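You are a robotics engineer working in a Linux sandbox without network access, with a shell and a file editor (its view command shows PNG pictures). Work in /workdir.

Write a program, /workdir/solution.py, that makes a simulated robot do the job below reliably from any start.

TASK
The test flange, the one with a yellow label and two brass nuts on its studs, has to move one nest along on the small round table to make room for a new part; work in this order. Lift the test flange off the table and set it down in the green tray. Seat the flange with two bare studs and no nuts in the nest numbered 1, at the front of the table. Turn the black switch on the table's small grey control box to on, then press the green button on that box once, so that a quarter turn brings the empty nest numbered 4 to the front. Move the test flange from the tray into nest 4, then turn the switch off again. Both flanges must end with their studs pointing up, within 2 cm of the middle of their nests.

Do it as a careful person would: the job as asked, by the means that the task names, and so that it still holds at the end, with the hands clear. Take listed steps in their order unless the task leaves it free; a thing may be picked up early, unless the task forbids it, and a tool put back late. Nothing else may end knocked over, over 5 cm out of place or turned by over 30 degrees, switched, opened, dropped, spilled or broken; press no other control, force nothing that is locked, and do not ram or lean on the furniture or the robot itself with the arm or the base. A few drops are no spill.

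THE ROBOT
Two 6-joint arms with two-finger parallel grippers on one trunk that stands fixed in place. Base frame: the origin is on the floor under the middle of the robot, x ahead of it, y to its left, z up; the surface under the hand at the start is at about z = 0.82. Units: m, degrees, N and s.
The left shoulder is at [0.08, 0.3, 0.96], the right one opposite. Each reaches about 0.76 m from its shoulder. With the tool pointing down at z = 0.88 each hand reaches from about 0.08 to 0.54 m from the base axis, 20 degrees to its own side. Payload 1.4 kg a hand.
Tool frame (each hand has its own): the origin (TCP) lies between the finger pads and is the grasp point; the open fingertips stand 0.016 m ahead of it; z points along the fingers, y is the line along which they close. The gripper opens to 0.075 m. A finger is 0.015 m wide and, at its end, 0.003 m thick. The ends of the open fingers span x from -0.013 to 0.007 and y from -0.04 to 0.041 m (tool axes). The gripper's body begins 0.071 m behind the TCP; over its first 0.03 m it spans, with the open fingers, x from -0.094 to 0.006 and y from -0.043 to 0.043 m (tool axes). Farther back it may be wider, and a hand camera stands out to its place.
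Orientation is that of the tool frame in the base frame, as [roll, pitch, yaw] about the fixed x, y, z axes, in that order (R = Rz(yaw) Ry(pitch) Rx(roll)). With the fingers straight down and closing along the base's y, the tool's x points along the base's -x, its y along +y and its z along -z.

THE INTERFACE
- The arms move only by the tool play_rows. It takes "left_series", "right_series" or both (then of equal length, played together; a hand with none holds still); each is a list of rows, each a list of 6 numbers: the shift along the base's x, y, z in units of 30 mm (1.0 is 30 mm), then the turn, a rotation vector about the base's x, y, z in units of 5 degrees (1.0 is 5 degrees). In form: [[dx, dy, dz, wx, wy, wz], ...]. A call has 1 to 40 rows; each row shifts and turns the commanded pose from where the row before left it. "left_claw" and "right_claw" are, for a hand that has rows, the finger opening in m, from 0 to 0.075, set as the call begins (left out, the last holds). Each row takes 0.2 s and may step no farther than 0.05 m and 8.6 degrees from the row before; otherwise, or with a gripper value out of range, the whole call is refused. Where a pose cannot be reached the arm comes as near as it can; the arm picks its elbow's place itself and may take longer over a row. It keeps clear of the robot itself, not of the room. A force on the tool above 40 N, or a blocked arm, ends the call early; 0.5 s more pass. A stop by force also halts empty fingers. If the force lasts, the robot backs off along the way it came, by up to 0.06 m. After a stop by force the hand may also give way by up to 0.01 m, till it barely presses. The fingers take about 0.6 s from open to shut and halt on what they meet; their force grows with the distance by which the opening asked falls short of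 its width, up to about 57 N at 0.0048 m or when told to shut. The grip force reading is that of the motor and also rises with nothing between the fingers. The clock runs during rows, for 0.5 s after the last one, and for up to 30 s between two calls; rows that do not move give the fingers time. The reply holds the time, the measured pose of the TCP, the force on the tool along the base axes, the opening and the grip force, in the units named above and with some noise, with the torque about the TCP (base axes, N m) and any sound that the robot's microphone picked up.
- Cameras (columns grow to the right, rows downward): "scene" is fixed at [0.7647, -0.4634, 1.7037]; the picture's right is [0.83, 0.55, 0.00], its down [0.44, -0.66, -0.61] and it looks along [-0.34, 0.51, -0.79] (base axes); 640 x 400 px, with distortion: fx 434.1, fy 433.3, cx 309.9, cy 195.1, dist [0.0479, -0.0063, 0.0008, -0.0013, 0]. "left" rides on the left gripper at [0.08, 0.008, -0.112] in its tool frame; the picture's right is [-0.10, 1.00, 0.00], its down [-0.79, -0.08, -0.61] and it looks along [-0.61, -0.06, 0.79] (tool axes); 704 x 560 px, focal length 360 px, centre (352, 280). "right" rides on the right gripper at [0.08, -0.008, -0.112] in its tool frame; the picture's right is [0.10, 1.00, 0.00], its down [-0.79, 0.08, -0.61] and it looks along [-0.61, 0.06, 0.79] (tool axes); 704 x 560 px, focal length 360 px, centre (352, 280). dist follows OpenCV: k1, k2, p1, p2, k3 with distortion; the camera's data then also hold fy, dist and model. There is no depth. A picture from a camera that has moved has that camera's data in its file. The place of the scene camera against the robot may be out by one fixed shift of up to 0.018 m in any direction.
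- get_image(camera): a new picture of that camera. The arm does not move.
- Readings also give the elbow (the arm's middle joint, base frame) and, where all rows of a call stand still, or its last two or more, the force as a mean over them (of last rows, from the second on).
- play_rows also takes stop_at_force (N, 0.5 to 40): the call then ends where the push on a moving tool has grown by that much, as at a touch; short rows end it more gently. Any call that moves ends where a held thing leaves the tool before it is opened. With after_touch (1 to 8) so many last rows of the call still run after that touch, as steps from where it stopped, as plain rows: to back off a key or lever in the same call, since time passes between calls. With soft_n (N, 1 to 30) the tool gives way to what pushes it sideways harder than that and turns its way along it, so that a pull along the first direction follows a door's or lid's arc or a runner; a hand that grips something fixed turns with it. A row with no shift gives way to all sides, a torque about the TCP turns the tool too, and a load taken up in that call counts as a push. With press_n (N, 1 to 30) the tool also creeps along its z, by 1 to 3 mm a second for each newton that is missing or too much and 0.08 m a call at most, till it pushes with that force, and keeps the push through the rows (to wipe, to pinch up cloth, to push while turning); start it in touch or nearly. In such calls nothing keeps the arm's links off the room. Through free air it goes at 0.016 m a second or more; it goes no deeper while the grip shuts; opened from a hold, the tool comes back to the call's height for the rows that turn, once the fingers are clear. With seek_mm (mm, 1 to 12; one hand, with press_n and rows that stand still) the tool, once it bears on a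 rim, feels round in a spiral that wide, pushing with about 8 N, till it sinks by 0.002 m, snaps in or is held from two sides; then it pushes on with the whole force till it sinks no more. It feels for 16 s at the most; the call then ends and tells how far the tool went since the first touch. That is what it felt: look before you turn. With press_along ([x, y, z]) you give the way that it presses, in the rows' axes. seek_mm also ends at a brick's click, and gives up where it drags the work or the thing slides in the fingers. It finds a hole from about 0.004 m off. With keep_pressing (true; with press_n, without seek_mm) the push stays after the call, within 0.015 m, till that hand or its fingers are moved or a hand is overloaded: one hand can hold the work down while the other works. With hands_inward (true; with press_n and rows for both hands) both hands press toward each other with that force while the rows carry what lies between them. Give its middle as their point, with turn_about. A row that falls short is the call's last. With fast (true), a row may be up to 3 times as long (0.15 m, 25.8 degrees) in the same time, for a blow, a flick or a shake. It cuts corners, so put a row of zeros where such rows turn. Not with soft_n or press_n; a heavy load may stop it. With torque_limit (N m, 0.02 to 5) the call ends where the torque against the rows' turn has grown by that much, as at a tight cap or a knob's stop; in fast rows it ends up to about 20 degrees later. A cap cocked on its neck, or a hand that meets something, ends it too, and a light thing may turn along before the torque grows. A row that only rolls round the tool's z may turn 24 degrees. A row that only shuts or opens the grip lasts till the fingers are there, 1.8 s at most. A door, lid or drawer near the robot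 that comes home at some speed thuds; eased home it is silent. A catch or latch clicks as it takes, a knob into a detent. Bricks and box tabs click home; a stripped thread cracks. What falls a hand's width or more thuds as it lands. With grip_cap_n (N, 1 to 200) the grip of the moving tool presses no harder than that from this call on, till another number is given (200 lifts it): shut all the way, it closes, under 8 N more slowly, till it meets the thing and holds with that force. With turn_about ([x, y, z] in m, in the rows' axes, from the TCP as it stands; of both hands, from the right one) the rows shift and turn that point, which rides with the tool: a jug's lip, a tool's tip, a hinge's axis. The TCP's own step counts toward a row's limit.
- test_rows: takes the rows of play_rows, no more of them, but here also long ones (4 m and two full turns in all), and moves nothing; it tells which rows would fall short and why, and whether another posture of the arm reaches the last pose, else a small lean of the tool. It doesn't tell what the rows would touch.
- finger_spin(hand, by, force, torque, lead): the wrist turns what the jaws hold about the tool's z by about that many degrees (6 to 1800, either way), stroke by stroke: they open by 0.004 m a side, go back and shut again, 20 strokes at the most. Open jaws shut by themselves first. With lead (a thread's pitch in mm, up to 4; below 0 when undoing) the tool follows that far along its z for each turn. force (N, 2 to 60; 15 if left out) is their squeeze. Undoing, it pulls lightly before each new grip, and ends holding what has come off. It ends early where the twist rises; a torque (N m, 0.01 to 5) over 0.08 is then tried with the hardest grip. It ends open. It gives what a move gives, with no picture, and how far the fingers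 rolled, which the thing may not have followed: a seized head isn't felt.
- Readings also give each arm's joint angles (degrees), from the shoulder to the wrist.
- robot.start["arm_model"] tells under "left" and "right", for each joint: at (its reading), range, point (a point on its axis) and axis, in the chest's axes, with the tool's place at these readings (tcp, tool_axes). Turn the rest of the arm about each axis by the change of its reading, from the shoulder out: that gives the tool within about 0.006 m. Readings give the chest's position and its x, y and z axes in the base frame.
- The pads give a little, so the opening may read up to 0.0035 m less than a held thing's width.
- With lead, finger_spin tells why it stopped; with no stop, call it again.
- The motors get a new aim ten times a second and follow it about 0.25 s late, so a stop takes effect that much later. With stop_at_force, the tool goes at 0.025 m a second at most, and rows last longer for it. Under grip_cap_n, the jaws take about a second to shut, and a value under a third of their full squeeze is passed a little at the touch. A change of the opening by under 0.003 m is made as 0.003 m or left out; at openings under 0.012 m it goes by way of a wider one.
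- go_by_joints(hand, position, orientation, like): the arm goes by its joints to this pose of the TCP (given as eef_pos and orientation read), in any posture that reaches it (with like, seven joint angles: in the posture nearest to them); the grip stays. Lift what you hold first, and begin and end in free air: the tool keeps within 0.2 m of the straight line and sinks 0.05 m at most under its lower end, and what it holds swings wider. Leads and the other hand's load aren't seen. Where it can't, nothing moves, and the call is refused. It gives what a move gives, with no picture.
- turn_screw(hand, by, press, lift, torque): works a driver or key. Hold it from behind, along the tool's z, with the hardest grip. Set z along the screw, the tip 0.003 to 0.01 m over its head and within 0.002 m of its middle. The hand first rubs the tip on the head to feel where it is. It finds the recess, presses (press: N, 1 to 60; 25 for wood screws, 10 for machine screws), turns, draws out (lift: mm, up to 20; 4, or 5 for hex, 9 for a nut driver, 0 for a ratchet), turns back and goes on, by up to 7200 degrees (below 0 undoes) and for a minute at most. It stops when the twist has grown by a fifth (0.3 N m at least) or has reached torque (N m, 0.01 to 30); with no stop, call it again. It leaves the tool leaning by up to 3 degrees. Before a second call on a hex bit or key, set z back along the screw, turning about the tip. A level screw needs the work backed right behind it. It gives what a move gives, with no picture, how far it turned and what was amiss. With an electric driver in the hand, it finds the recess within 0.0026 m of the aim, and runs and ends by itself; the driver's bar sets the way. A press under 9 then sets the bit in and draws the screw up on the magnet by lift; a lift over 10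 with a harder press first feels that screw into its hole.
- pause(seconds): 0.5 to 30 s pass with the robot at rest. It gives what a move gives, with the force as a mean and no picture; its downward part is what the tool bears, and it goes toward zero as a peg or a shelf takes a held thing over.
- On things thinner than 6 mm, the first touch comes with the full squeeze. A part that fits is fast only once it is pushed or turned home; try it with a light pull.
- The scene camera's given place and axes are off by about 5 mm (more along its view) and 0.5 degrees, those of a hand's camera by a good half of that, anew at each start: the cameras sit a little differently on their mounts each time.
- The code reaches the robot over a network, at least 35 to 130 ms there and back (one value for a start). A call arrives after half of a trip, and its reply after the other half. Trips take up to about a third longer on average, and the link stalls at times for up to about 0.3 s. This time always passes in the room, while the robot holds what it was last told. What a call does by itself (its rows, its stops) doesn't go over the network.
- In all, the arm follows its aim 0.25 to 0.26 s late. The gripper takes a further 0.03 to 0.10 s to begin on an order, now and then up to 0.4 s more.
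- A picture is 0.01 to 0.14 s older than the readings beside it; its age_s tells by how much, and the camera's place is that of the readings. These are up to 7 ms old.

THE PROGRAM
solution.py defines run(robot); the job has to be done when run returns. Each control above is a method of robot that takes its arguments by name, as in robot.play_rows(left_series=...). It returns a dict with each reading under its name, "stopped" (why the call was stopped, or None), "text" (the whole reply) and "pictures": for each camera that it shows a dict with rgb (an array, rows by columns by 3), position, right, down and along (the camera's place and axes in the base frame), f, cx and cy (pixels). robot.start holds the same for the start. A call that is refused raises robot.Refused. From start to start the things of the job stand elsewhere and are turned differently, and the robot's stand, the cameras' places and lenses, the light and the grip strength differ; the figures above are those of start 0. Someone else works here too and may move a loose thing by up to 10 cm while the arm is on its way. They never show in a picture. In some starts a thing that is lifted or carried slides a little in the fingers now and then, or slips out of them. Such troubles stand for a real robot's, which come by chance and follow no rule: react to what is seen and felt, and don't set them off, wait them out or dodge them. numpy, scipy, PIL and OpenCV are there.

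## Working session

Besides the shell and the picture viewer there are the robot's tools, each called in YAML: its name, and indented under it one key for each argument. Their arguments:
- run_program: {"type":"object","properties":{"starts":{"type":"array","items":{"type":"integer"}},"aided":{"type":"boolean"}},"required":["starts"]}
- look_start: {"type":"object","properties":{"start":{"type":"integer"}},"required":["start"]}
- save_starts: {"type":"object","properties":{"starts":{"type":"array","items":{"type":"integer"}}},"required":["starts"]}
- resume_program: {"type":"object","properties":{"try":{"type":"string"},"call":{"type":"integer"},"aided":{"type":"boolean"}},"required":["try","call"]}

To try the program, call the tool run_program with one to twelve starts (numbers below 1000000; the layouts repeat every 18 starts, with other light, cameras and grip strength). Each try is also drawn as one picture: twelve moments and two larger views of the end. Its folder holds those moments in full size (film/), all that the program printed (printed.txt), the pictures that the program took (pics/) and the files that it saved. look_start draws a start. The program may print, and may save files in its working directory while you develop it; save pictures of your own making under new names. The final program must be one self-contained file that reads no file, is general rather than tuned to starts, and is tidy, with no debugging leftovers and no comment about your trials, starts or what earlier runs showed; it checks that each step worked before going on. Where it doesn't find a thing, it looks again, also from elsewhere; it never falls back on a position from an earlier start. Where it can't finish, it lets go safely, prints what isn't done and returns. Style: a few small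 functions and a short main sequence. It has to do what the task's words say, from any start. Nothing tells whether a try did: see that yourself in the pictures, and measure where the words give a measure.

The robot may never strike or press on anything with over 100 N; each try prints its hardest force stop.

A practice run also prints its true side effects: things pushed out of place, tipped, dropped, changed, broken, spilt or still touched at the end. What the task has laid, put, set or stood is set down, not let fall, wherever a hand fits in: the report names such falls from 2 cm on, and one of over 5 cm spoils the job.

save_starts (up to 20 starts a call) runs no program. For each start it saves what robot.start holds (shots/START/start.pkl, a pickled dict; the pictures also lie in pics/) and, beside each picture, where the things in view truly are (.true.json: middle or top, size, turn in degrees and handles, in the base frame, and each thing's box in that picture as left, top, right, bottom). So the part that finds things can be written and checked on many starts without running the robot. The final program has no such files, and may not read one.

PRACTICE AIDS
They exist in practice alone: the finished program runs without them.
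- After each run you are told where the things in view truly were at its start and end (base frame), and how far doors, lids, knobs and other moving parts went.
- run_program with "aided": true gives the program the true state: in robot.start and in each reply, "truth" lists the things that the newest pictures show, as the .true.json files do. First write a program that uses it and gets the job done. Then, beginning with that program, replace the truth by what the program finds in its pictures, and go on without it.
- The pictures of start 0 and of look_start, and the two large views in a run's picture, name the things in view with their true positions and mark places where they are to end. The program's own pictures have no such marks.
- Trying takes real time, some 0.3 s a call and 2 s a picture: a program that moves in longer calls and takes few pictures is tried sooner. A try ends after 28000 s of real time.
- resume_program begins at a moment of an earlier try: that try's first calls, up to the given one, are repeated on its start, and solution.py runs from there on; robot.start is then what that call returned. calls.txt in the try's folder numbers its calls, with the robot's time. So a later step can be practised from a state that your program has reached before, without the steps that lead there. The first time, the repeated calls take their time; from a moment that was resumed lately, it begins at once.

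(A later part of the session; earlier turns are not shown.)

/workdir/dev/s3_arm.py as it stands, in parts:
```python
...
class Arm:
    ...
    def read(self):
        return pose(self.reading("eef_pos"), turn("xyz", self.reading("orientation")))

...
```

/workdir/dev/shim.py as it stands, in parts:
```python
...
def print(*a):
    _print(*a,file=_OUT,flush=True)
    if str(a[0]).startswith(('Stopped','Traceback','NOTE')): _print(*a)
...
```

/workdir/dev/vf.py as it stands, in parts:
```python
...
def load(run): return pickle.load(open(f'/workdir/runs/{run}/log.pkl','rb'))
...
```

run_program:
  starts: [1,2,4,6,7,9,10,11,13,14,15,16]
  aided: true

```text
start 1: the program ran to its end; ended at 211 s after 126 calls; force stops 0; side effects: none; picture: runs/009_start1/film.png
truly, at the start (base frame, m): studded test flange middle [0.688, 0.03, 0.905], turned -90.0 degrees; green tray top [0.456, 0.172, 0.823], turned 40.0 degrees; bare studded flange middle [0.465, -0.113, 0.837], turned -90.0 degrees; round table nest one top [0.687, 0.025, 0.888], turned -90.0 degrees; round table power switch middle [0.631, -0.198, 0.872], turned to 0.0 degrees (shut 0.0, open 90.0); round table index button middle [0.631, -0.259, 0.865], slid to -0.0 (shut 0.0, open 0.004); round table nest four top [0.815, 0.153, 0.888], turned 180.0 degrees; green tray middle [0.456, 0.172, 0.84], turned 40.0 degrees; brass nut middle [0.688, 0.076, 0.898], turned -90.0 degrees; brass nut middle [0.688, -0.016, 0.898], turned -90.0 degrees; stud middle [0.741, -0.528, 0.827], turned -25.0 degrees
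truly, at the end (base frame, m): studded test flange middle [0.689, 0.026, 0.905], turned -91.0 degrees; green tray top [0.456, 0.172, 0.823], turned 40.0 degrees; bare studded flange middle [0.816, -0.104, 0.905], turned 3.0 degrees; round table nest one top [0.814, -0.103, 0.888], turned 0.0 degrees; round table power switch middle [0.631, -0.198, 0.872], turned to 0.1 degrees (shut 0.0, open 90.0); round table index button middle [0.631, -0.259, 0.865], slid to -0.0 (shut 0.0, open 0.004); round table nest four top [0.687, 0.026, 0.888], turned -90.0 degrees; green tray middle [0.456, 0.172, 0.84], turned 40.0 degrees; steel cup middle [0.71, -0.38, 0.845], turned -90.0 degrees
truly, parts that move: round table power switch turns from 0 (shut) to 90 (open) degrees: 0 at the start, 0 to 90 on the way, 0.1 at the end; round table index button slides from 0 (shut) to 4 (open) mm: -0 at the start, -0 to 4 on the way, -0 at the end; small round table turns from 0 (shut) to 360 (open) degrees: -0 at the start, -0 to 89.7 on the way, 89.7 at the end; scale power button slides from 0 (shut) to 4 (open) mm: -0 at the start, -0 to -0 on the way, -0 at the end; scale tare button slides from 0 (shut) to 4 (open) mm: -0 at the start, -0 to -0 on the way, -0 at the end; scale pan slides from 0 (shut) to 8 (open) mm: -0 at the start, -0 to -0 on the way, -0 at the end

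start 2: the program ran to its end; ended at 212 s after 128 calls; force stops 0; side effects: none; picture: runs/009_start2/film.png
truly, at the start (base frame, m): studded test flange middle [0.663, -0.012, 0.905], turned -90.0 degrees; green tray top [0.426, 0.214, 0.823], turned -141.0 degrees; bare studded flange middle [0.462, -0.095, 0.837], turned -90.0 degrees; round table nest one top [0.637, 0.025, 0.888], turned -90.0 degrees; round table power switch middle [0.581, -0.198, 0.872], turned to 0.0 degrees (shut 0.0, open 90.0); round table index button middle [0.581, -0.259, 0.865], slid to -0.0 (shut 0.0, open 0.004); round table nest four top [0.765, 0.153, 0.888], turned 180.0 degrees; green tray middle [0.426, 0.214, 0.84], turned -141.0 degrees; stud middle [0.661, -0.375, 0.84], turned -87.0 degrees; stud middle [0.649, -0.389, 0.841], turned 88.0 degrees; steel cup middle [0.66, -0.38, 0.845], turned -90.0 degrees; stud middle [0.705, -0.466, 0.827], turned 120.0 degrees; brass nut middle [0.663, -0.058, 0.898], turned -90.0 degrees; brass nut middle [0.663, 0.034, 0.898], turned -90.0 degrees; stud middle [0.691, -0.528, 0.827], turned -25.0 degrees; scale power button middle [0.786, -0.372, 0.861], slid to -0.0 (shut 0.0, open 0.004)
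truly, at the end (base frame, m): studded test flange middle [0.635, 0.026, 0.905], turned -90.0 degrees; green tray top [0.426, 0.214, 0.823], turned -141.0 degrees; bare studded flange middle [0.767, -0.105, 0.905], turned 4.0 degrees; round table nest one top [0.764, -0.103, 0.888], turned 0.0 degrees; round table power switch middle [0.581, -0.198, 0.872], turned to -0.0 degrees (shut 0.0, open 90.0); round table index button middle [0.581, -0.259, 0.865], slid to -0.0 (shut 0.0, open 0.004); round table nest four top [0.637, 0.026, 0.888], turned -90.0 degrees; green tray middle [0.426, 0.214, 0.84], turned -141.0 degrees; stud middle [0.649, -0.389, 0.841], turned 88.0 degrees; stud middle [0.661, -0.375, 0.84], turned -87.0 degrees; steel cup middle [0.66, -0.38, 0.845], turned -90.0 degrees; brass nut middle [0.635, 0.072, 0.898], turned -90.0 degrees; stud middle [0.705, -0.466, 0.827], turned 120.0 degrees; brass nut middle [0.636, -0.02, 0.898], turned -90.0 degrees; stud middle [0.691, -0.528, 0.827], turned -25.0 degrees
truly, parts that move: round table power switch turns from 0 (shut) to 90 (open) degrees: 0 at the start, 0 to 90 on the way, -0 at the end; round table index button slides from 0 (shut) to 4 (open) mm: -0 at the start, -0 to 4 on the way, -0 at the end; scale power button slides from 0 (shut) to 4 (open) mm: -0 at the start, -0 to -0 on the way, -0 at the end; scale tare button slides from 0 (shut) to 4 (open) mm: -0 at the start, -0 to -0 on the way, -0 at the end; small round table turns from 0 (shut) to 360 (open) degrees: -0 at the start, -0 to 89.7 on the way, 89.7 at the end

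start 4: the program ran to its end; ended at 284 s after 174 calls; force stops 0; side effects: none; picture: runs/009_start4/film.png
truly, at the start (base frame, m): studded test flange middle [0.611, -0.009, 0.905], turned -90.0 degrees; green tray top [0.443, 0.335, 0.823], turned 9.0 degrees; bare studded flange middle [0.421, -0.114, 0.837], turned -90.0 degrees; round table nest one top [0.637, 0.025, 0.888], turned -90.0 degrees; round table power switch middle [0.581, -0.198, 0.872], turned to 0.0 degrees (shut 0.0, open 90.0); round table index button middle [0.581, -0.259, 0.865], slid to -0.0 (shut 0.0, open 0.004); round table nest four top [0.765, 0.153, 0.888], turned 180.0 degrees; green tray middle [0.443, 0.335, 0.84], turned 9.0 degrees; stud middle [0.661, -0.375, 0.84], turned -87.0 degrees; stud middle [0.649, -0.389, 0.841], turned 88.0 degrees; steel cup middle [0.66, -0.38, 0.845], turned -90.0 degrees; brass nut middle [0.611, -0.055, 0.898], turned -90.0 degrees; brass nut middle [0.611, 0.037, 0.898], turned -90.0 degrees; stud middle [0.705, -0.466, 0.827], turned 120.0 degrees; stud middle [0.691, -0.528, 0.827], turned -25.0 degrees; scale power button middle [0.786, -0.372, 0.861], slid to -0.0 (shut 0.0, open 0.004)
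truly, at the end (base frame, m): studded test flange middle [0.637, 0.022, 0.905], turned -94.0 degrees; green tray top [0.441, 0.339, 0.823], turned 8.0 degrees; bare studded flange middle [0.765, -0.102, 0.905], turned 1.0 degrees; round table nest one top [0.764, -0.103, 0.888], turned 0.0 degrees; round table power switch middle [0.581, -0.198, 0.872], turned to -0.0 degrees (shut 0.0, open 90.0); round table index button middle [0.581, -0.259, 0.865], slid to -0.0 (shut 0.0, open 0.004); round table nest four top [0.637, 0.026, 0.888], turned -90.0 degrees; green tray middle [0.441, 0.339, 0.84], turned 8.0 degrees; stud middle [0.649, -0.389, 0.841], turned 88.0 degrees; stud middle [0.661, -0.375, 0.84], turned -87.0 degrees; steel cup middle [0.66, -0.38, 0.845], turned -90.0 degrees; brass nut middle [0.64, 0.068, 0.898], turned -94.0 degrees; stud middle [0.705, -0.466, 0.827], turned 120.0 degrees
truly, parts that move: round table power switch turns from 0 (shut) to 90 (open) degrees: 0 at the start, 0 to 89.9 on the way, -0 at the end; round table index button slides from 0 (shut) to 4 (open) mm: -0 at the start, -0 to 4 on the way, -0 at the end; scale power button slides from 0 (shut) to 4 (open) mm: -0 at the start, -0 to -0 on the way, -0 at the end; small round table turns from 0 (shut) to 360 (open) degrees: -0 at the start, -0 to 89.7 on the way, 89.7 at the end; scale tare button slides from 0 (shut) to 4 (open) mm: -0 at the start, -0 to -0 on the way, -0 at the end
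NOTE #115 t=182 move<pick_up<transfer stopped in row 9 (left hand): the held thing left the tool; the comman

start 6: the program ran to its end; ended at 209 s after 125 calls; force stops 0; side effects: none; picture: runs/009_start6/film.png
truly, at the start (base frame, m): studded test flange middle [0.637, 0.028, 0.905], turned -90.0 degrees; green tray top [0.468, 0.335, 0.823], turned -72.0 degrees; bare studded flange middle [0.427, -0.115, 0.837], turned -90.0 degrees; round table nest one top [0.637, 0.025, 0.888], turned -90.0 degrees; round table power switch middle [0.581, -0.198, 0.872], turned to 0.0 degrees (shut 0.0, open 90.0); round table index button middle [0.581, -0.259, 0.865], slid to -0.0 (shut 0.0, open 0.004); round table nest four top [0.765, 0.153, 0.888], turned 180.0 degrees; green tray middle [0.468, 0.335, 0.84], turned -72.0 degrees; stud middle [0.638, -0.38, 0.831], turned 175.0 degrees; stud middle [0.653, -0.38, 0.831], turned -5.0 degrees; stud middle [0.661, -0.375, 0.84], turned -87.0 degrees; stud middle [0.649, -0.389, 0.841], turned 88.0 degrees; steel cup middle [0.66, -0.38, 0.845], turned -90.0 degrees; stud middle [0.667, -0.38, 0.831], turned 175.0 degrees; brass nut middle [0.637, 0.074, 0.898], turned -90.0 degrees; stud middle [0.705, -0.466, 0.827], turned 120.0 degrees
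truly, at the end (base frame, m): studded test flange middle [0.634, 0.026, 0.905], turned -93.0 degrees; green tray top [0.468, 0.335, 0.823], turned -72.0 degrees; bare studded flange middle [0.766, -0.105, 0.905], turned 5.0 degrees; round table nest one top [0.764, -0.103, 0.888], turned 0.0 degrees; round table power switch middle [0.581, -0.198, 0.872], turned to 0.3 degrees (shut 0.0, open 90.0); round table index button middle [0.581, -0.259, 0.865], slid to -0.0 (shut 0.0, open 0.004); round table nest four top [0.637, 0.026, 0.888], turned -90.0 degrees; green tray middle [0.468, 0.335, 0.84], turned -72.0 degrees; stud middle [0.638, -0.38, 0.831], turned 175.0 degrees; stud middle [0.649, -0.389, 0.841], turned 88.0 degrees; stud middle [0.661, -0.375, 0.84], turned -87.0 degrees; stud middle [0.653, -0.38, 0.831], turned -5.0 degrees; steel cup middle [0.66, -0.38, 0.845], turned -90.0 degrees; stud middle [0.667, -0.38, 0.831], turned 175.0 degrees; brass nut middle [0.636, 0.072, 0.898], turned -93.0 degrees; stud middle [0.705, -0.466, 0.827], turned 120.0 degrees
truly, parts that move: round table power switch turns from 0 (shut) to 90 (open) degrees: 0 at the start, 0 to 90 on the way, 0.3 at the end; round table index button slides from 0 (shut) to 4 (open) mm: -0 at the start, -0 to 4 on the way, -0 at the end; small round table turns from 0 (shut) to 360 (open) degrees: -0 at the start, -0 to 89.7 on the way, 89.7 at the end; scale power button slides from 0 (shut) to 4 (open) mm: -0 at the start, -0 to -0 on the way, -0 at the end

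start 7: the program ran to its end; ended at 202 s after 131 calls; force stops 0; side effects: none; picture: runs/009_start7/film.png
truly, at the start (base frame, m): studded test flange middle [0.586, 0.03, 0.905], turned -90.0 degrees; green tray top [0.32, 0.159, 0.823], turned 110.0 degrees; bare studded flange middle [0.419, -0.074, 0.837], turned -90.0 degrees; round table nest one top [0.587, 0.025, 0.888], turned -90.0 degrees; round table power switch middle [0.531, -0.198, 0.872], turned to 0.0 degrees (shut 0.0, open 90.0); round table index button middle [0.531, -0.259, 0.865], slid to -0.0 (shut 0.0, open 0.004); round table nest four top [0.715, 0.153, 0.888], turned 180.0 degrees; green tray middle [0.32, 0.159, 0.84], turned 110.0 degrees; steel cup middle [0.61, -0.38, 0.845], turned -90.0 degrees; brass nut middle [0.586, 0.076, 0.898], turned -90.0 degrees; brass nut middle [0.586, -0.016, 0.898], turned -90.0 degrees; stud middle [0.641, -0.528, 0.827], turned -25.0 degrees; rusty flange middle [0.758, 0.328, 0.827], turned -93.0 degrees; stud middle [0.69, -0.518, 0.827], turned -170.0 degrees; steel flange middle [0.715, -0.1, 0.891], turned 0.0 degrees; steel flange middle [0.757, 0.45, 0.827], turned -86.0 degrees
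truly, at the end (base frame, m): studded test flange middle [0.586, 0.025, 0.905], turned -91.0 degrees; green tray top [0.32, 0.159, 0.823], turned 110.0 degrees; bare studded flange middle [0.719, -0.105, 0.905], turned 1.0 degrees; round table nest one top [0.714, -0.103, 0.888], turned 0.0 degrees; round table power switch middle [0.531, -0.198, 0.872], turned to 0.2 degrees (shut 0.0, open 90.0); round table index button middle [0.531, -0.259, 0.865], slid to -0.0 (shut 0.0, open 0.004); round table nest four top [0.587, 0.026, 0.888], turned -90.0 degrees; green tray middle [0.32, 0.159, 0.84], turned 110.0 degrees; stud middle [0.599, -0.389, 0.841], turned 88.0 degrees; stud middle [0.611, -0.375, 0.84], turned -87.0 degrees; steel cup middle [0.61, -0.38, 0.845], turned -90.0 degrees; brass nut middle [0.587, 0.071, 0.898], turned -91.0 degrees; stud middle [0.655, -0.466, 0.827], turned 120.0 degrees; stud middle [0.641, -0.528, 0.827], turned -25.0 degrees; brass nut middle [0.585, -0.021, 0.898], turned -91.0 degrees; scale power button middle [0.736, -0.372, 0.861], slid to -0.0 (shut 0.0, open 0.004)
truly, parts that move: round table power switch turns from 0 (shut) to 90 (open) degrees: 0 at the start, 0 to 89.6 on the way, 0.2 at the end; round table index button slides from 0 (shut) to 4 (open) mm: -0 at the start, -0 to 4 on the way, -0 at the end; small round table turns from 0 (shut) to 360 (open) degrees: -0 at the start, -0 to 89.7 on the way, 89.7 at the end; scale tare button slides from 0 (shut) to 4 (open) mm: -0 at the start, -0 to -0 on the way, -0 at the end; scale power button slides from 0 (shut) to 4 (open) mm: -0 at the start, -0 to -0 on the way, -0 at the end; scale pan slides from 0 (shut) to 8 (open) mm: -0 at the start, -0 to -0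 on the way, -0 at the end

start 9: the program ran to its end; ended at 207 s after 123 calls; force stops 0; side effects: none; picture: runs/009_start9/film.png
truly, at the start (base frame, m): studded test flange middle [0.688, 0.024, 0.905], turned -90.0 degrees; green tray top [0.405, 0.199, 0.823], turned 140.0 degrees; bare studded flange middle [0.517, -0.118, 0.837], turned -90.0 degrees; round table nest one top [0.687, 0.025, 0.888], turned -90.0 degrees; round table power switch middle [0.631, -0.198, 0.872], turned to 0.0 degrees (shut 0.0, open 90.0); round table index button middle [0.631, -0.259, 0.865], slid to -0.0 (shut 0.0, open 0.004); round table nest four top [0.815, 0.153, 0.888], turned 180.0 degrees; green tray middle [0.405, 0.199, 0.84], turned 140.0 degrees; stud middle [0.688, -0.38, 0.831], turned 175.0 degrees; stud middle [0.703, -0.38, 0.831], turned -5.0 degrees; stud middle [0.699, -0.389, 0.841], turned 88.0 degrees; stud middle [0.711, -0.375, 0.84], turned -87.0 degrees; steel cup middle [0.71, -0.38, 0.845], turned -90.0 degrees; stud middle [0.717, -0.38, 0.831], turned 175.0 degrees; stud middle [0.732, -0.38, 0.831], turned -5.0 degrees; brass nut middle [0.688, 0.07, 0.898], turned -90.0 degrees
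truly, at the end (base frame, m): studded test flange middle [0.686, 0.023, 0.905], turned -91.0 degrees; green tray top [0.405, 0.199, 0.823], turned 140.0 degrees; bare studded flange middle [0.817, -0.103, 0.905], turned 1.0 degrees; round table nest one top [0.814, -0.103, 0.888], turned 0.0 degrees; round table power switch middle [0.631, -0.198, 0.872], turned to 0.0 degrees (shut 0.0, open 90.0); round table index button middle [0.631, -0.259, 0.865], slid to -0.0 (shut 0.0, open 0.004); round table nest four top [0.687, 0.026, 0.888], turned -90.0 degrees; green tray middle [0.405, 0.199, 0.84], turned 140.0 degrees; stud middle [0.688, -0.38, 0.831], turned 175.0 degrees; stud middle [0.699, -0.389, 0.841], turned 88.0 degrees; stud middle [0.711, -0.375, 0.84], turned -87.0 degrees; stud middle [0.703, -0.38, 0.831], turned -5.0 degrees; steel cup middle [0.71, -0.38, 0.845], turned -90.0 degrees; stud middle [0.717, -0.38, 0.831], turned 175.0 degrees; stud middle [0.732, -0.38, 0.831], turned -5.0 degrees
truly, parts that move: round table power switch turns from 0 (shut) to 90 (open) degrees: 0 at the start, 0 to 90 on the way, 0 at the end; round table index button slides from 0 (shut) to 4 (open) mm: -0 at the start, -0 to 4 on the way, -0 at the end; small round table turns from 0 (shut) to 360 (open) degrees: -0 at the start, -0 to 89.7 on the way, 89.7 at the end; scale power button slides from 0 (shut) to 4 (open) mm: -0 at the start, -0 to -0 on the way, -0 at the end

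start 10: the program ran to its end; ended at 203 s after 128 calls; force stops 0; side effects: none; picture: runs/009_start10/film.png
truly, at the start (base frame, m): studded test flange middle [0.637, 0.019, 0.905], turned -90.0 degrees; green tray top [0.403, 0.136, 0.823], turned 125.0 degrees; bare studded flange middle [0.445, -0.115, 0.837], turned -90.0 degrees; round table nest one top [0.637, 0.025, 0.888], turned -90.0 degrees; round table power switch middle [0.581, -0.198, 0.872], turned to 0.0 degrees (shut 0.0, open 90.0); round table index button middle [0.581, -0.259, 0.865], slid to -0.0 (shut 0.0, open 0.004); round table nest four top [0.765, 0.153, 0.888], turned -180.0 degrees; green tray middle [0.403, 0.136, 0.84], turned 125.0 degrees; brass nut middle [0.637, 0.065, 0.898], turned -90.0 degrees; brass nut middle [0.637, -0.027, 0.898], turned -90.0 degrees; stud middle [0.691, -0.528, 0.827], turned -25.0 degrees; stud middle [0.74, -0.518, 0.827], turned -170.0 degrees; rusty flange middle [0.808, 0.328, 0.827], turned -93.0 degrees; steel flange middle [0.765, -0.1, 0.891], turned 0.0 degrees; stud middle [0.718, -0.579, 0.827], turned 65.0 degrees; steel flange middle [0.807, 0.45, 0.827], turned -86.0 degrees
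truly, at the end (base frame, m): studded test flange middle [0.636, 0.024, 0.905], turned -90.0 degrees; green tray top [0.403, 0.136, 0.823], turned 124.0 degrees; bare studded flange middle [0.767, -0.105, 0.905], turned 5.0 degrees; round table nest one top [0.764, -0.103, 0.888], turned 0.0 degrees; round table power switch middle [0.581, -0.198, 0.872], turned to -0.0 degrees (shut 0.0, open 90.0); round table index button middle [0.581, -0.259, 0.865], slid to -0.0 (shut 0.0, open 0.004); round table nest four top [0.637, 0.026, 0.888], turned -90.0 degrees; green tray middle [0.403, 0.136, 0.84], turned 124.0 degrees; stud middle [0.649, -0.389, 0.841], turned 88.0 degrees; steel cup middle [0.66, -0.38, 0.845], turned -90.0 degrees; brass nut middle [0.636, 0.07, 0.898], turned -90.0 degrees; brass nut middle [0.635, -0.022, 0.898], turned -90.0 degrees
truly, parts that move: round table power switch turns from 0 (shut) to 90 (open) degrees: 0 at the start, 0 to 90 on the way, -0 at the end; round table index button slides from 0 (shut) to 4 (open) mm: -0 at the start, -0 to 4 on the way, -0 at the end; small round table turns from 0 (shut) to 360 (open) degrees: 0 at the start, 0 to 89.7 on the way, 89.7 at the end; scale power button slides from 0 (shut) to 4 (open) mm: -0 at the start, -0 to -0 on the way, -0 at the end; scale tare button slides from 0 (shut) to 4 (open) mm: -0 at the start, -0 to -0 on the way, -0 at the end; scale pan slides from 0 (shut) to 8 (open) mm: -0 at the start, -0 to -0 on the way, -0 at the end

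start 11: the program ran to its end; ended at 227 s after 128 calls; force stops 0; side effects: none; picture: runs/009_start11/film.png
truly, at the start (base frame, m): studded test flange middle [0.662, -0.059, 0.905], turned -90.0 degrees; green tray top [0.408, 0.196, 0.823], turned -54.0 degrees; bare studded flange middle [0.509, -0.115, 0.837], turned -90.0 degrees; round table nest one top [0.687, -0.025, 0.888], turned -90.0 degrees; round table power switch middle [0.631, -0.248, 0.872], turned to 0.0 degrees (shut 0.0, open 90.0); round table index button middle [0.631, -0.309, 0.865], slid to -0.0 (shut 0.0, open 0.004); round table nest four top [0.815, 0.103, 0.888], turned 180.0 degrees; green tray middle [0.408, 0.196, 0.84], turned -54.0 degrees; brass nut middle [0.662, -0.105, 0.898], turned -90.0 degrees; brass nut middle [0.662, -0.013, 0.898], turned -90.0 degrees; steel flange middle [0.815, -0.15, 0.891], turned 0.0 degrees; stud middle [0.741, -0.578, 0.827], turned -25.0 degrees
truly, at the end (base frame, m): studded test flange middle [0.687, -0.026, 0.905], turned -91.0 degrees; green tray top [0.408, 0.196, 0.823], turned -54.0 degrees; bare studded flange middle [0.815, -0.151, 0.905], turned 1.0 degrees; round table nest one top [0.814, -0.153, 0.888], turned 0.0 degrees; round table power switch middle [0.631, -0.248, 0.872], turned to 0.4 degrees (shut 0.0, open 90.0); round table index button middle [0.631, -0.309, 0.865], slid to -0.0 (shut 0.0, open 0.004); round table nest four top [0.687, -0.024, 0.888], turned -90.0 degrees; green tray middle [0.408, 0.196, 0.84], turned -54.0 degrees; steel cup middle [0.71, -0.43, 0.845], turned -90.0 degrees
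truly, parts that move: round table power switch turns from 0 (shut) to 90 (open) degrees: 0 at the start, 0 to 89.6 on the way, 0.4 at the end; round table index button slides from 0 (shut) to 4 (open) mm: -0 at the start, -0 to 4 on the way, -0 at the end; small round table turns from 0 (shut) to 360 (open) degrees: -0 at the start, -0 to 89.7 on the way, 89.7 at the end; scale power button slides from 0 (shut) to 4 (open) mm: -0 at the start, -0 to -0 on the way, -0 at the end; scale tare button slides from 0 (shut) to 4 (open) mm: -0 at the start, -0 to -0 on the way, -0 at the end; scale pan slides from 0 (shut) to 8 (open) mm: -0 at the start, -0 to -0 on the way, -0 at the end

start 13: the program ran to its end; ended at 212 s after 127 calls; force stops 0; side effects: none; picture: runs/009_start13/film.png
truly, at the start (base frame, m): studded test flange middle [0.687, 0.032, 0.905], turned -90.0 degrees; green tray top [0.431, 0.334, 0.823], turned -64.0 degrees; bare studded flange middle [0.494, -0.105, 0.837], turned -90.0 degrees; round table nest one top [0.687, 0.025, 0.888], turned -90.0 degrees; round table power switch middle [0.631, -0.198, 0.872], turned to 0.0 degrees (shut 0.0, open 90.0); round table index button middle [0.631, -0.259, 0.865], slid to -0.0 (shut 0.0, open 0.004); round table nest four top [0.815, 0.153, 0.888], turned 180.0 degrees; green tray middle [0.431, 0.334, 0.84], turned -64.0 degrees; stud middle [0.699, -0.389, 0.841], turned 88.0 degrees; stud middle [0.711, -0.375, 0.84], turned -87.0 degrees; steel cup middle [0.71, -0.38, 0.845], turned -90.0 degrees; stud middle [0.732, -0.38, 0.831], turned -5.0 degrees; brass nut middle [0.687, 0.078, 0.898], turned -90.0 degrees; stud middle [0.755, -0.466, 0.827],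 turned 120.0 degrees; brass nut middle [0.687, -0.014, 0.898], turned -90.0 degrees; stud middle [0.741, -0.528, 0.827], turned -25.0 degrees
truly, at the end (base frame, m): studded test flange middle [0.689, 0.026, 0.905], turned -91.0 degrees; green tray top [0.431, 0.334, 0.823], turned -64.0 degrees; bare studded flange middle [0.816, -0.103, 0.905], turned 2.0 degrees; round table nest one top [0.814, -0.103, 0.888], turned 0.0 degrees; round table power switch middle [0.631, -0.198, 0.872], turned to -0.0 degrees (shut 0.0, open 90.0); round table index button middle [0.631, -0.259, 0.865], slid to -0.0 (shut 0.0, open 0.004); round table nest four top [0.687, 0.026, 0.888], turned -90.0 degrees; green tray middle [0.431, 0.334, 0.84], turned -64.0 degrees; stud middle [0.699, -0.389, 0.841], turned 88.0 degrees; stud middle [0.711, -0.375, 0.84], turned -87.0 degrees; steel cup middle [0.71, -0.38, 0.845], turned -90.0 degrees; stud middle [0.732, -0.38, 0.831], turned -5.0 degrees
truly, parts that move: round table power switch turns from 0 (shut) to 90 (open) degrees: 0 at the start, 0 to 90 on the way, -0 at the end; round table index button slides from 0 (shut) to 4 (open) mm: -0 at the start, -0 to 4 on the way, -0 at the end; scale power button slides from 0 (shut) to 4 (open) mm: -0 at the start, -0 to -0 on the way, -0 at the end; small round table turns from 0 (shut) to 360 (open) degrees: -0 at the start, -0 to 89.7 on the way, 89.7 at the end; scale tare button slides from 0 (shut) to 4 (open) mm: -0 at the start, -0 to -0 on the way, -0 at the end

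start 14: the program ran to its end; ended at 222 s after 135 calls; force stops 0; side effects: none; picture: runs/009_start14/film.png
truly, at the start (base frame, m): studded test flange middle [0.723, 0.068, 0.905], turned -90.0 degrees; green tray top [0.425, 0.186, 0.823], turned -74.0 degrees; bare studded flange middle [0.497, -0.065, 0.837], turned -90.0 degrees; round table nest one top [0.687, 0.025, 0.888], turned -90.0 degrees; round table power switch middle [0.631, -0.198, 0.872], turned to 0.0 degrees (shut 0.0, open 90.0); round table index button middle [0.631, -0.259, 0.865], slid to -0.0 (shut 0.0, open 0.004); round table nest four top [0.815, 0.153, 0.888], turned 180.0 degrees; green tray middle [0.425, 0.186, 0.84], turned -74.0 degrees; steel cup middle [0.71, -0.38, 0.845], turned -90.0 degrees; brass nut middle [0.723, 0.114, 0.898], turned -90.0 degrees; stud middle [0.741, -0.528, 0.827], turned -25.0 degrees; brass nut middle [0.723, 0.022, 0.898], turned -90.0 degrees; stud middle [0.79, -0.518, 0.827], turned -170.0 degrees
truly, at the end (base frame, m): studded test flange middle [0.689, 0.025, 0.905], turned -91.0 degrees; green tray top [0.425, 0.186, 0.823], turned -74.0 degrees; bare studded flange middle [0.815, -0.103, 0.905], turned 2.0 degrees; round table nest one top [0.814, -0.103, 0.888], turned 0.0 degrees; round table power switch middle [0.631, -0.198, 0.872], turned to -0.0 degrees (shut 0.0, open 90.0); round table index button middle [0.631, -0.259, 0.865], slid to -0.0 (shut 0.0, open 0.004); round table nest four top [0.687, 0.026, 0.888], turned -90.0 degrees; green tray middle [0.425, 0.186, 0.84], turned -74.0 degrees; steel cup middle [0.71, -0.38, 0.845], turned -90.0 degrees; brass nut middle [0.69, 0.071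, 0.898], turned -91.0 degrees
truly, parts that move: round table power switch turns from 0 (shut) to 90 (open) degrees: 0 at the start, 0 to 90 on the way, -0 at the end; round table index button slides from 0 (shut) to 4 (open) mm: -0 at the start, -0 to 4 on the way, -0 at the end; small round table turns from 0 (shut) to 360 (open) degrees: -0 at the start, -0 to 89.7 on the way, 89.7 at the end; scale power button slides from 0 (shut) to 4 (open) mm: -0 at the start, -0 to -0 on the way, -0 at the end; scale pan slides from 0 (shut) to 8 (open) mm: -0 at the start, -0 to -0 on the way, -0 at the end; scale tare button slides from 0 (shut) to 4 (open) mm: -0 at the start, -0 to -0 on the way, -0 at the end

start 15: the program ran to its end; ended at 194 s after 119 calls; force stops 0; side effects: none; picture: runs/009_start15/film.png
truly, at the start (base frame, m): studded test flange middle [0.636, -0.028, 0.905], turned -90.0 degrees; green tray top [0.465, 0.075, 0.823], turned 176.0 degrees; bare studded flange middle [0.433, -0.122, 0.837], turned -90.0 degrees; round table nest one top [0.637, -0.025, 0.888], turned -90.0 degrees; round table power switch middle [0.581, -0.248, 0.872], turned to 0.0 degrees (shut 0.0, open 90.0); round table index button middle [0.581, -0.309, 0.865], slid to -0.0 (shut 0.0, open 0.004); round table nest four top [0.765, 0.103, 0.888], turned 180.0 degrees; green tray middle [0.465, 0.075, 0.84], turned 176.0 degrees; stud middle [0.638, -0.43, 0.831], turned 175.0 degrees; stud middle [0.661, -0.425, 0.84], turned -87.0 degrees; stud middle [0.653, -0.43, 0.831], turned -5.0 degrees; stud middle [0.649, -0.439, 0.841], turned 88.0 degrees; steel cup middle [0.66, -0.43, 0.845], turned -90.0 degrees; stud middle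 [0.667, -0.43, 0.831], turned 175.0 degrees; stud middle [0.682, -0.43, 0.831], turned -5.0 degrees; brass nut middle [0.636, -0.074, 0.898], turned -90.0 degrees
truly, at the end (base frame, m): studded test flange middle [0.636, -0.026, 0.905], turned -94.0 degrees; green tray top [0.465, 0.075, 0.823], turned 177.0 degrees; bare studded flange middle [0.769, -0.155, 0.905], turned 1.0 degrees; round table nest one top [0.764, -0.153, 0.888], turned 0.0 degrees; round table power switch middle [0.581, -0.248, 0.872], turned to -0.0 degrees (shut 0.0, open 90.0); round table index button middle [0.581, -0.309, 0.865], slid to -0.0 (shut 0.0, open 0.004); round table nest four top [0.637, -0.024, 0.888], turned -90.0 degrees; green tray middle [0.465, 0.075, 0.84], turned 177.0 degrees; stud middle [0.638, -0.43, 0.831], turned 175.0 degrees; stud middle [0.649, -0.439, 0.841], turned 88.0 degrees; stud middle [0.661, -0.425, 0.84], turned -87.0 degrees; stud middle [0.653, -0.43, 0.831], turned -5.0 degrees; steel cup middle [0.66, -0.43, 0.845], turned -90.0 degrees; stud middle [0.667, -0.43, 0.831], turned 175.0 degrees; stud middle [0.682, -0.43, 0.831], turned -5.0 degrees; brass nut middle [0.633, -0.072, 0.898], turned -94.0 degrees
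truly, parts that move: round table power switch turns from 0 (shut) to 90 (open) degrees: 0 at the start, 0 to 90 on the way, -0 at the end; round table index button slides from 0 (shut) to 4 (open) mm: -0 at the start, -0 to 4 on the way, -0 at the end; small round table turns from 0 (shut) to 360 (open) degrees: -0 at the start, -0 to 89.7 on the way, 89.7 at the end; scale power button slides from 0 (shut) to 4 (open) mm: -0 at the start, -0 to -0 on the way, -0 at the end

start 16: the program ran to its end; ended at 200 s after 123 calls; force stops 0; side effects: none; picture: runs/009_start16/film.png
truly, at the start (base frame, m): studded test flange middle [0.59, 0.023, 0.905], turned -90.0 degrees; green tray top [0.334, 0.158, 0.823], turned 19.0 degrees; bare studded flange middle [0.421, -0.11, 0.837], turned -90.0 degrees; round table nest one top [0.587, 0.025, 0.888], turned -90.0 degrees; round table power switch middle [0.531, -0.198, 0.872], turned to 0.0 degrees (shut 0.0, open 90.0); round table index button middle [0.531, -0.259, 0.865], slid to -0.0 (shut 0.0, open 0.004); round table nest four top [0.715, 0.153, 0.888], turned 180.0 degrees; green tray middle [0.334, 0.158, 0.84], turned 19.0 degrees; steel cup middle [0.61, -0.38, 0.845], turned -90.0 degrees; brass nut middle [0.59, 0.069, 0.898], turned -90.0 degrees; brass nut middle [0.59, -0.023, 0.898], turned -90.0 degrees; stud middle [0.641, -0.528, 0.827], turned -25.0 degrees; rusty flange middle [0.758, 0.328, 0.827], turned -93.0 degrees; steel flange middle [0.715, -0.1, 0.891], turned 0.0 degrees; steel flange middle [0.757, 0.45, 0.827], turned -86.0 degrees; stud middle [0.668, -0.579, 0.827], turned 65.0 degrees
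truly, at the end (base frame, m): studded test flange middle [0.588, 0.024, 0.905], turned -91.0 degrees; green tray top [0.334, 0.158, 0.823], turned 19.0 degrees; bare studded flange middle [0.717, -0.105, 0.905], turned 5.0 degrees; round table nest one top [0.714, -0.103, 0.888], turned 0.0 degrees; round table power switch middle [0.531, -0.198, 0.872], turned to 0.8 degrees (shut 0.0, open 90.0); round table index button middle [0.531, -0.259, 0.865], slid to -0.0 (shut 0.0, open 0.004); round table nest four top [0.587, 0.026, 0.888], turned -90.0 degrees; green tray middle [0.334, 0.158, 0.84], turned 19.0 degrees; stud middle [0.599, -0.389, 0.841], turned 88.0 degrees; stud middle [0.611, -0.375, 0.84], turned -87.0 degrees; steel cup middle [0.61, -0.38, 0.845], turned -90.0 degrees; brass nut middle [0.589, 0.07, 0.898], turned -91.0 degrees; stud middle [0.641, -0.528, 0.827], turned -25.0 degrees; brass nut middle [0.587, -0.022, 0.898], turned -91.0 degrees; scale power button middle [0.736, -0.372, 0.861], slid to -0.0 (shut 0.0, open 0.004); blackened flange middle [0.716, 0.153, 0.891], turned 180.0 degrees
truly, parts that move: round table power switch turns from 0 (shut) to 90 (open) degrees: 0 at the start, 0 to 89.9 on the way, 0.8 at the end; round table index button slides from 0 (shut) to 4 (open) mm: -0 at the start, -0 to 4 on the way, -0 at the end; small round table turns from 0 (shut) to 360 (open) degrees: -0 at the start, -0 to 89.7 on the way, 89.7 at the end; scale power button slides from 0 (shut) to 4 (open) mm: -0 at the start, -0 to -0 on the way, -0 at the end; scale tare button slides from 0 (shut) to 4 (open) mm: -0 at the start, -0 to -0 on the way, -0 at the end; scale pan slides from 0 (shut) to 8 (open) mm: -0 at the start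, -0 to -0 on the way, -0 at the end
```

```bash
cd /workdir; cut -c1-200 runs/009_start4/log.txt | sed -n '/^#113 /,/^#140 /p'; cat > dev/st.py <<'EOF'
import sys,pickle,collections,numpy as np,re
R=collections.defaultdict(list)
for d in sys.argv[1:]:
    L,F=pickle.load(open(d+'/log.pkl','rb'))
    for f in F:
        if f[0]=='fit':
            _,idx,name,camT,free,guess,span,fits,shape=f
            who=L[idx][3].split('<'); R[(name,L[idx][1].get('camera')=='scene',round(span[0]*1000),'<'.join(who[:2] if who[0]=='look_for' else who[:1]))].append((fits[0][1],d[-7:].lstrip('_'),idx))
    T=open(d+'/log.txt').read()
    R[('ring',0,0,'')]+=[(float(x),d[-7:],0) for x in re.findall(r'ring \[([0-9.]+)',T)]
    print(d[-7:],'picks',T.count('move<pick_up<transfer'),'nut',len(re.findall(r'take_stud.*op=1[2-9]',T)),'switch',re.findall(r'switch angle (\S+)',T),'press',len(re.findall(r' press_button<',T)),'early',T.count('EARLY'),'watch',T.count('hanging<seat_in_nest<transfer\n'))
for k,v in sorted(R.items()):
    v.sort(); print(k,len(v),'median %.2f'%v[len(v)//2][0],'max %.2f'%v[-1][0],' '.join(f'{q:.2f}({s[5:]}#{i})' for q,s,i in v[:4]))
EOF
python3 dev/st.py runs/009_start*
```

```text
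#113 l t=178 settle<descend<pick_up to=[410 380 860] h=21 l=41 err=[0.2 0.  1.5] [ 0.1  0.3 -0.1] op=40.0   
#114 l t=180 fingers<take_stud<pick_up to=[410 380 860] h=21 l=41 err=[-0.3  0.2  0.5] [ 0.1  0.1 -0.1] op=8.6   
NOTE #115 t=182 move<pick_up<transfer stopped in row 9 (left hand): the held thing left the tool; the comman
#116 go_by_joints recover<move<pick_up None
#116 l t=183 move<pick_up<transfer to=[417 380 978] h=20 l=43 err=[-0.7 -0.6 -6.8] [-0.2  0.8 -0.1] op=0.0 EARLY  
#117 l t=184 fingers<let_go<transfer to=[417 380 978] h=20 l=43 err=[-0.4 -0.6 -5.5] [-0.1  0.6 -0.1] op=40.0   
#118 l t=186 move<let_go<transfer to=[ 417  380 1048] h=20 l=43 err=[-0.5  0.4 -5.5] [-0.   0.3  0.1] op=40.0   
#120 picture left look_for<transfer<<module>
     tray_model@120 span=15 [429.7 347.2 824.1] yaw 8.4 tilt [ 0.8 -0.5] moved=[-4.  4.  1.] q=[0.93 0.92 0.92] shown=0.39
#121 picture scene check_tray<look_for<transfer
     tray_model@121 span=70 [439.7 344.  819.3] yaw 7.4 tilt [-0.2 -0. ] moved=[-6. -1. -1.] q=[0.84 0.84 0.84] shown=1.00
     test@120 span=15 [471.8 344.6 828.8] yaw 131.4 tilt [-0.1  1.9] moved=[26.  2.  6.] q=[0.2 0.  0. ] shown=0.08
     test@120 span=160 [578.2 421.2 820. ] yaw 129.5 tilt [ 0.1 -0.2] moved=[132.  79.   0.] q=[0.18 0.16 0.12] shown=1.00
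     test@120 span=160 [606.4 205.3 888.5] yaw 20.8 tilt [-0.4 -0.2] moved=[ 160. -137.    1.] q=[0.25 0.21 0.18] shown=0.93
#122 l t=194 move<travel<park to=[ 330  330 1020] h=-0 l=25 err=[2.7 2.6 0.4] [ 0.1 -0.4  0.8] op=74.9   
#123 picture scene views<find<look_for
     test@123 span=160 [386.2 392.1 820.1] yaw 158.9 tilt [ 0.1 -0.1] moved=[-60.  49.   0.] q=[0.43 0.26 0.25] shown=1.00
     test@123 span=160 [482.7 372.7 887.9] yaw 158.6 tilt [-0.2 -0. ] moved=[37. 30. -0.] q=[0.39 0.39 0.28] shown=1.00
#124 l t=199 move<travel<pick_up to=[426 374 906] h=16 l=54 err=[1.8 0.7 5.8] [ 0.1 -0.6 -0.4] op=40.0   
#126 picture left look_for<pick_up<transfer
     tray_model@126 span=15 [439.  349.5 822.3] yaw 7.7 tilt [ 0.3 -0.3] moved=[-1.  5.  3.] q=[0.82 0.82 0.82] shown=0.59
     test@126 span=15 [388.9 393.  825.7] yaw 161.8 tilt [ 0.4 -1. ] moved=[3. 1. 6.] q=[0.66 0.66 0.66] shown=0.45
#127 l t=204 move<travel<pick_up to=[431 376 897] h=44 l=46 err=[0.6 0.9 4.6] [-0.2 -0.3  0. ] op=40.0   
#128 l t=206 move<descend<pick_up to=[431 376 863] h=44 l=46 err=[ 0.3 -1.3  5.9] [-0.3 -0.2 -0.1] op=40.0   
#129 l t=206 settle<descend<pick_up to=[431 376 857] h=44 l=46 err=[ 0.6 -0.8  0.1] [-0.1 -0.2 -0.1] op=40.0   
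#130 l t=208 fingers<take_stud<pick_up to=[431 376 857] h=44 l=46 err=[ 0.7 -0.8  0. ] [-0.2 -0.2 -0.2] op=8.3   
#131 l t=210 move<pick_up<transfer to=[431 376 960] h=44 l=46 err=[-1.5 -0.2 -8.1] [-0.1  0.9  0.1] op=8.3   
#132 l t=215 move<travel<carry to=[627 -19 958] h=-29 l=50 err=[-1.6  3.   0.3] [-0.1  0.4  0.5] op=8.3   
#133 r t=218 move<travel<hanging to=[ 510 -202 1000] h=62 l=30 err=[ 3.8 -2.7  3. ] [-0.1 -1.2 -0.8] op=74.6   
#135 picture right hanging<seat_in_nest<transfer
     table_model@135 span=12 [761.6  21.7 888.5] yaw -0.9 tilt [ 0.3 -0.3] moved=[ 0. -4.  0.] q=[0.63 0.63] shown=0.71
     errors right [ 0.6 -0.2 -0.6  0.   1.4  2.6] [ 3.1  3.6 -2.8] [ 0.7 -0.4 -0.1]
     test@135 span=18 [633.4  30.  929.6] yaw 88.0 tilt [-5.5  1.8] moved=[-1.  1. -3.] q=[0.51 0.51 0.5 ] shown=1.00
#136 l t=221 move<travel<carry to=[625 -17 955] h=-27 l=50 err=[ -1.8   2.5 -12.1] [ 0.7  1.4 -0.2] op=8.3   
#137 l t=222 move<seat_in_nest<transfer to=[630 -20 937] h=-27 l=50 err=[-1.   1.4  8.6] [-0.3 -0.4 -0.2] op=8.3   
#138 l t=223 settle<seat_in_nest<transfer to=[630 -20 937] h=-27 l=50 err=[-0.2  0.1  2.8] [-0.2  0.1  0. ] op=8.3   
#139 l t=224 move<ease_down<seat_in_nest to=[630 -20 925] h=-27 l=50 err=[ 2.2 -1.8 -1.3] [-0.3 -0.4 -0.1] op=8.3   
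#140 l t=227 move<ease_down<seat_in_nest to=[630 -20 913] h=-27 l=50 err=[ 3.3 -3.6  8.5] [-1.  -1.3  0.5] op=8.3   
_start1 picks 3 nut 0 switch ['45.0', '-45.0', '-45.0', '45.0'] press 1 early 0 watch 2
start10 picks 3 nut 0 switch ['45.0', '-45.0', '-42.0', '45.0'] press 1 early 0 watch 2
start11 picks 3 nut 0 switch ['45.0', '-45.0', '-45.0', '45.0'] press 1 early 0 watch 2
start13 picks 3 nut 0 switch ['45.0', '-45.0', '-45.0', '45.0'] press 1 early 0 watch 2
start14 picks 3 nut 0 switch ['45.0', '-45.0', '-45.0', '45.0'] press 1 early 0 watch 2
start15 picks 3 nut 0 switch ['45.0', '-42.0', '-42.0', '42.0'] press 1 early 0 watch 2
start16 picks 3 nut 0 switch ['45.0', '-45.0', '-45.0', '45.0'] press 1 early 0 watch 2
_start2 picks 3 nut 0 switch ['45.0', '-45.0', '-45.0', '45.0'] press 1 early 0 watch 2
_start4 picks 6 nut 0 switch ['45.0', '-45.0', '-45.0', '45.0'] press 1 early 2 watch 3
_start6 picks 3 nut 0 switch ['45.0', '-45.0', '-45.0', '45.0'] press 1 early 0 watch 2
_start7 picks 3 nut 1 switch ['45.0', '-45.0', '-45.0', '45.0'] press 1 early 0 watch 2
_start9 picks 3 nut 0 switch ['45.0', '-45.0', '-45.0', '45.0'] press 1 early 0 watch 2
('bare', False, 15, 'has_turned') 12 median 0.27 max 0.31 0.25(4#106) 0.25(14#82) 0.26(6#81) 0.26(2#81)
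('bare', False, 15, 'look_for<pick_up') 13 median 0.71 max 0.78 0.61(2#34) 0.65(15#35) 0.66(10#36) 0.67(4#60)
('bare', False, 15, 'look_for<transfer') 13 median 0.74 max 0.77 0.68(15#55) 0.68(10#57) 0.70(4#56) 0.70(6#54)
('bare', False, 15, 'views') 1 median 0.66 max 0.66 0.66(4#173)
('bare', False, 18, 'hanging') 13 median 0.59 max 0.64 0.52(1#43) 0.54(11#44) 0.55(13#46) 0.56(9#43)
('bare', True, 15, 'check_flanges') 12 median 0.60 max 0.67 0.36(4#163) 0.47(13#127) 0.53(9#123) 0.56(15#119)
('bare', True, 15, 'views') 1 median 0.37 max 0.37 0.37(4#169)
('bare', True, 220, 'find_table') 24 median 0.54 max 0.70 0.42(9#3) 0.42(10#3) 0.45(2#3) 0.46(15#3)
('box_model', False, 25, 'hover_at_box') 36 median 0.86 max 0.89 0.78(1#112) 0.78(15#109) 0.80(16#62) 0.80(9#112)
('box_model', False, 25, 'look_at_switch') 48 median 0.86 max 0.92 0.66(15#117) 0.69(15#59) 0.71(10#61) 0.71(10#114)
('box_model', True, 250, 'find_table') 12 median 0.69 max 0.74 0.60(15#3) 0.62(4#3) 0.63(13#3) 0.64(2#3)
('ring', 0, 0, '') 12 median 0.75 max 0.85 0.63(10#0) 0.64(t1#0) 0.64(13#0) 0.64(14#0)
('table_model', False, 12, 'hanging') 25 median 0.62 max 0.65 0.56(15#93) 0.58(6#94) 0.59(10#97) 0.59(11#44)
('table_model', False, 12, 'has_turned') 12 median 0.68 max 0.73 0.64(16#81) 0.66(11#81) 0.67(4#106) 0.67(7#89)
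('table_model', False, 12, 'look_for<pick_up') 14 median 0.59 max 0.65 0.50(14#13) 0.57(9#13) 0.57(15#13) 0.57(1#13)
('table_model', False, 12, 'look_for<transfer') 25 median 0.58 max 0.65 0.53(11#105) 0.55(9#56) 0.55(13#57) 0.55(14#55)
('table_model', False, 55, 'sight_table') 24 median 0.65 max 0.68 0.55(15#9) 0.56(10#9) 0.58(16#6) 0.61(9#6)
('table_model', True, 250, 'find_table') 12 median 0.72 max 0.79 0.44(6#3) 0.61(13#3) 0.62(4#3) 0.67(14#3)
('test', False, 15, 'look_for<pick_up') 26 median 0.73 max 0.78 0.60(16#85) 0.66(16#13) 0.66(4#126) 0.67(11#85)
('test', False, 15, 'look_for<transfer') 25 median 0.74 max 0.79 0.20(4#120) 0.56(16#30) 0.67(11#31) 0.70(7#37)
('test', False, 15, 'views') 5 median 0.72 max 0.78 0.63(11#127) 0.71(14#134) 0.72(2#127) 0.78(4#167)
('test', False, 18, 'hanging') 12 median 0.64 max 0.67 0.51(4#135) 0.59(9#94) 0.62(13#95) 0.62(15#93)
('test', False, 100, 'sight_table') 26 median 0.40 max 0.73 0.25(4#6) 0.26(14#6) 0.28(4#6) 0.30(2#6)
('test', False, 160, 'look_for<transfer') 2 median 0.25 max 0.25 0.18(4#120) 0.25(4#120)
('test', True, 15, 'check_flanges') 12 median 0.51 max 0.61 0.43(2#123) 0.44(4#163) 0.44(14#127) 0.45(1#125)
('test', True, 15, 'views') 5 median 0.44 max 0.52 0.43(2#124) 0.44(4#164) 0.44(14#128) 0.46(1#126)
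('test', True, 160, 'views') 2 median 0.43 max 0.43 0.39(4#123) 0.43(4#123)
('tray_model', False, 15, 'look_for<pick_up') 13 median 0.82 max 0.94 0.75(14#86) 0.75(10#88) 0.79(15#84) 0.79(7#93)
('tray_model', False, 15, 'look_for<transfer') 13 median 0.82 max 0.95 0.69(16#30) 0.76(10#32) 0.78(14#31) 0.79(7#37)
('tray_model', False, 15, 'set_in_tray') 12 median 0.85 max 0.93 0.48(7#28) 0.61(6#21) 0.62(10#23) 0.66(15#22)
('tray_model', True, 70, 'check_tray') 1 median 0.84 max 0.84 0.84(4#121)
('tray_model', True, 70, 'find_table') 12 median 0.86 max 0.94 0.67(15#3) 0.75(7#3) 0.78(1#3) 0.79(16#3)
```

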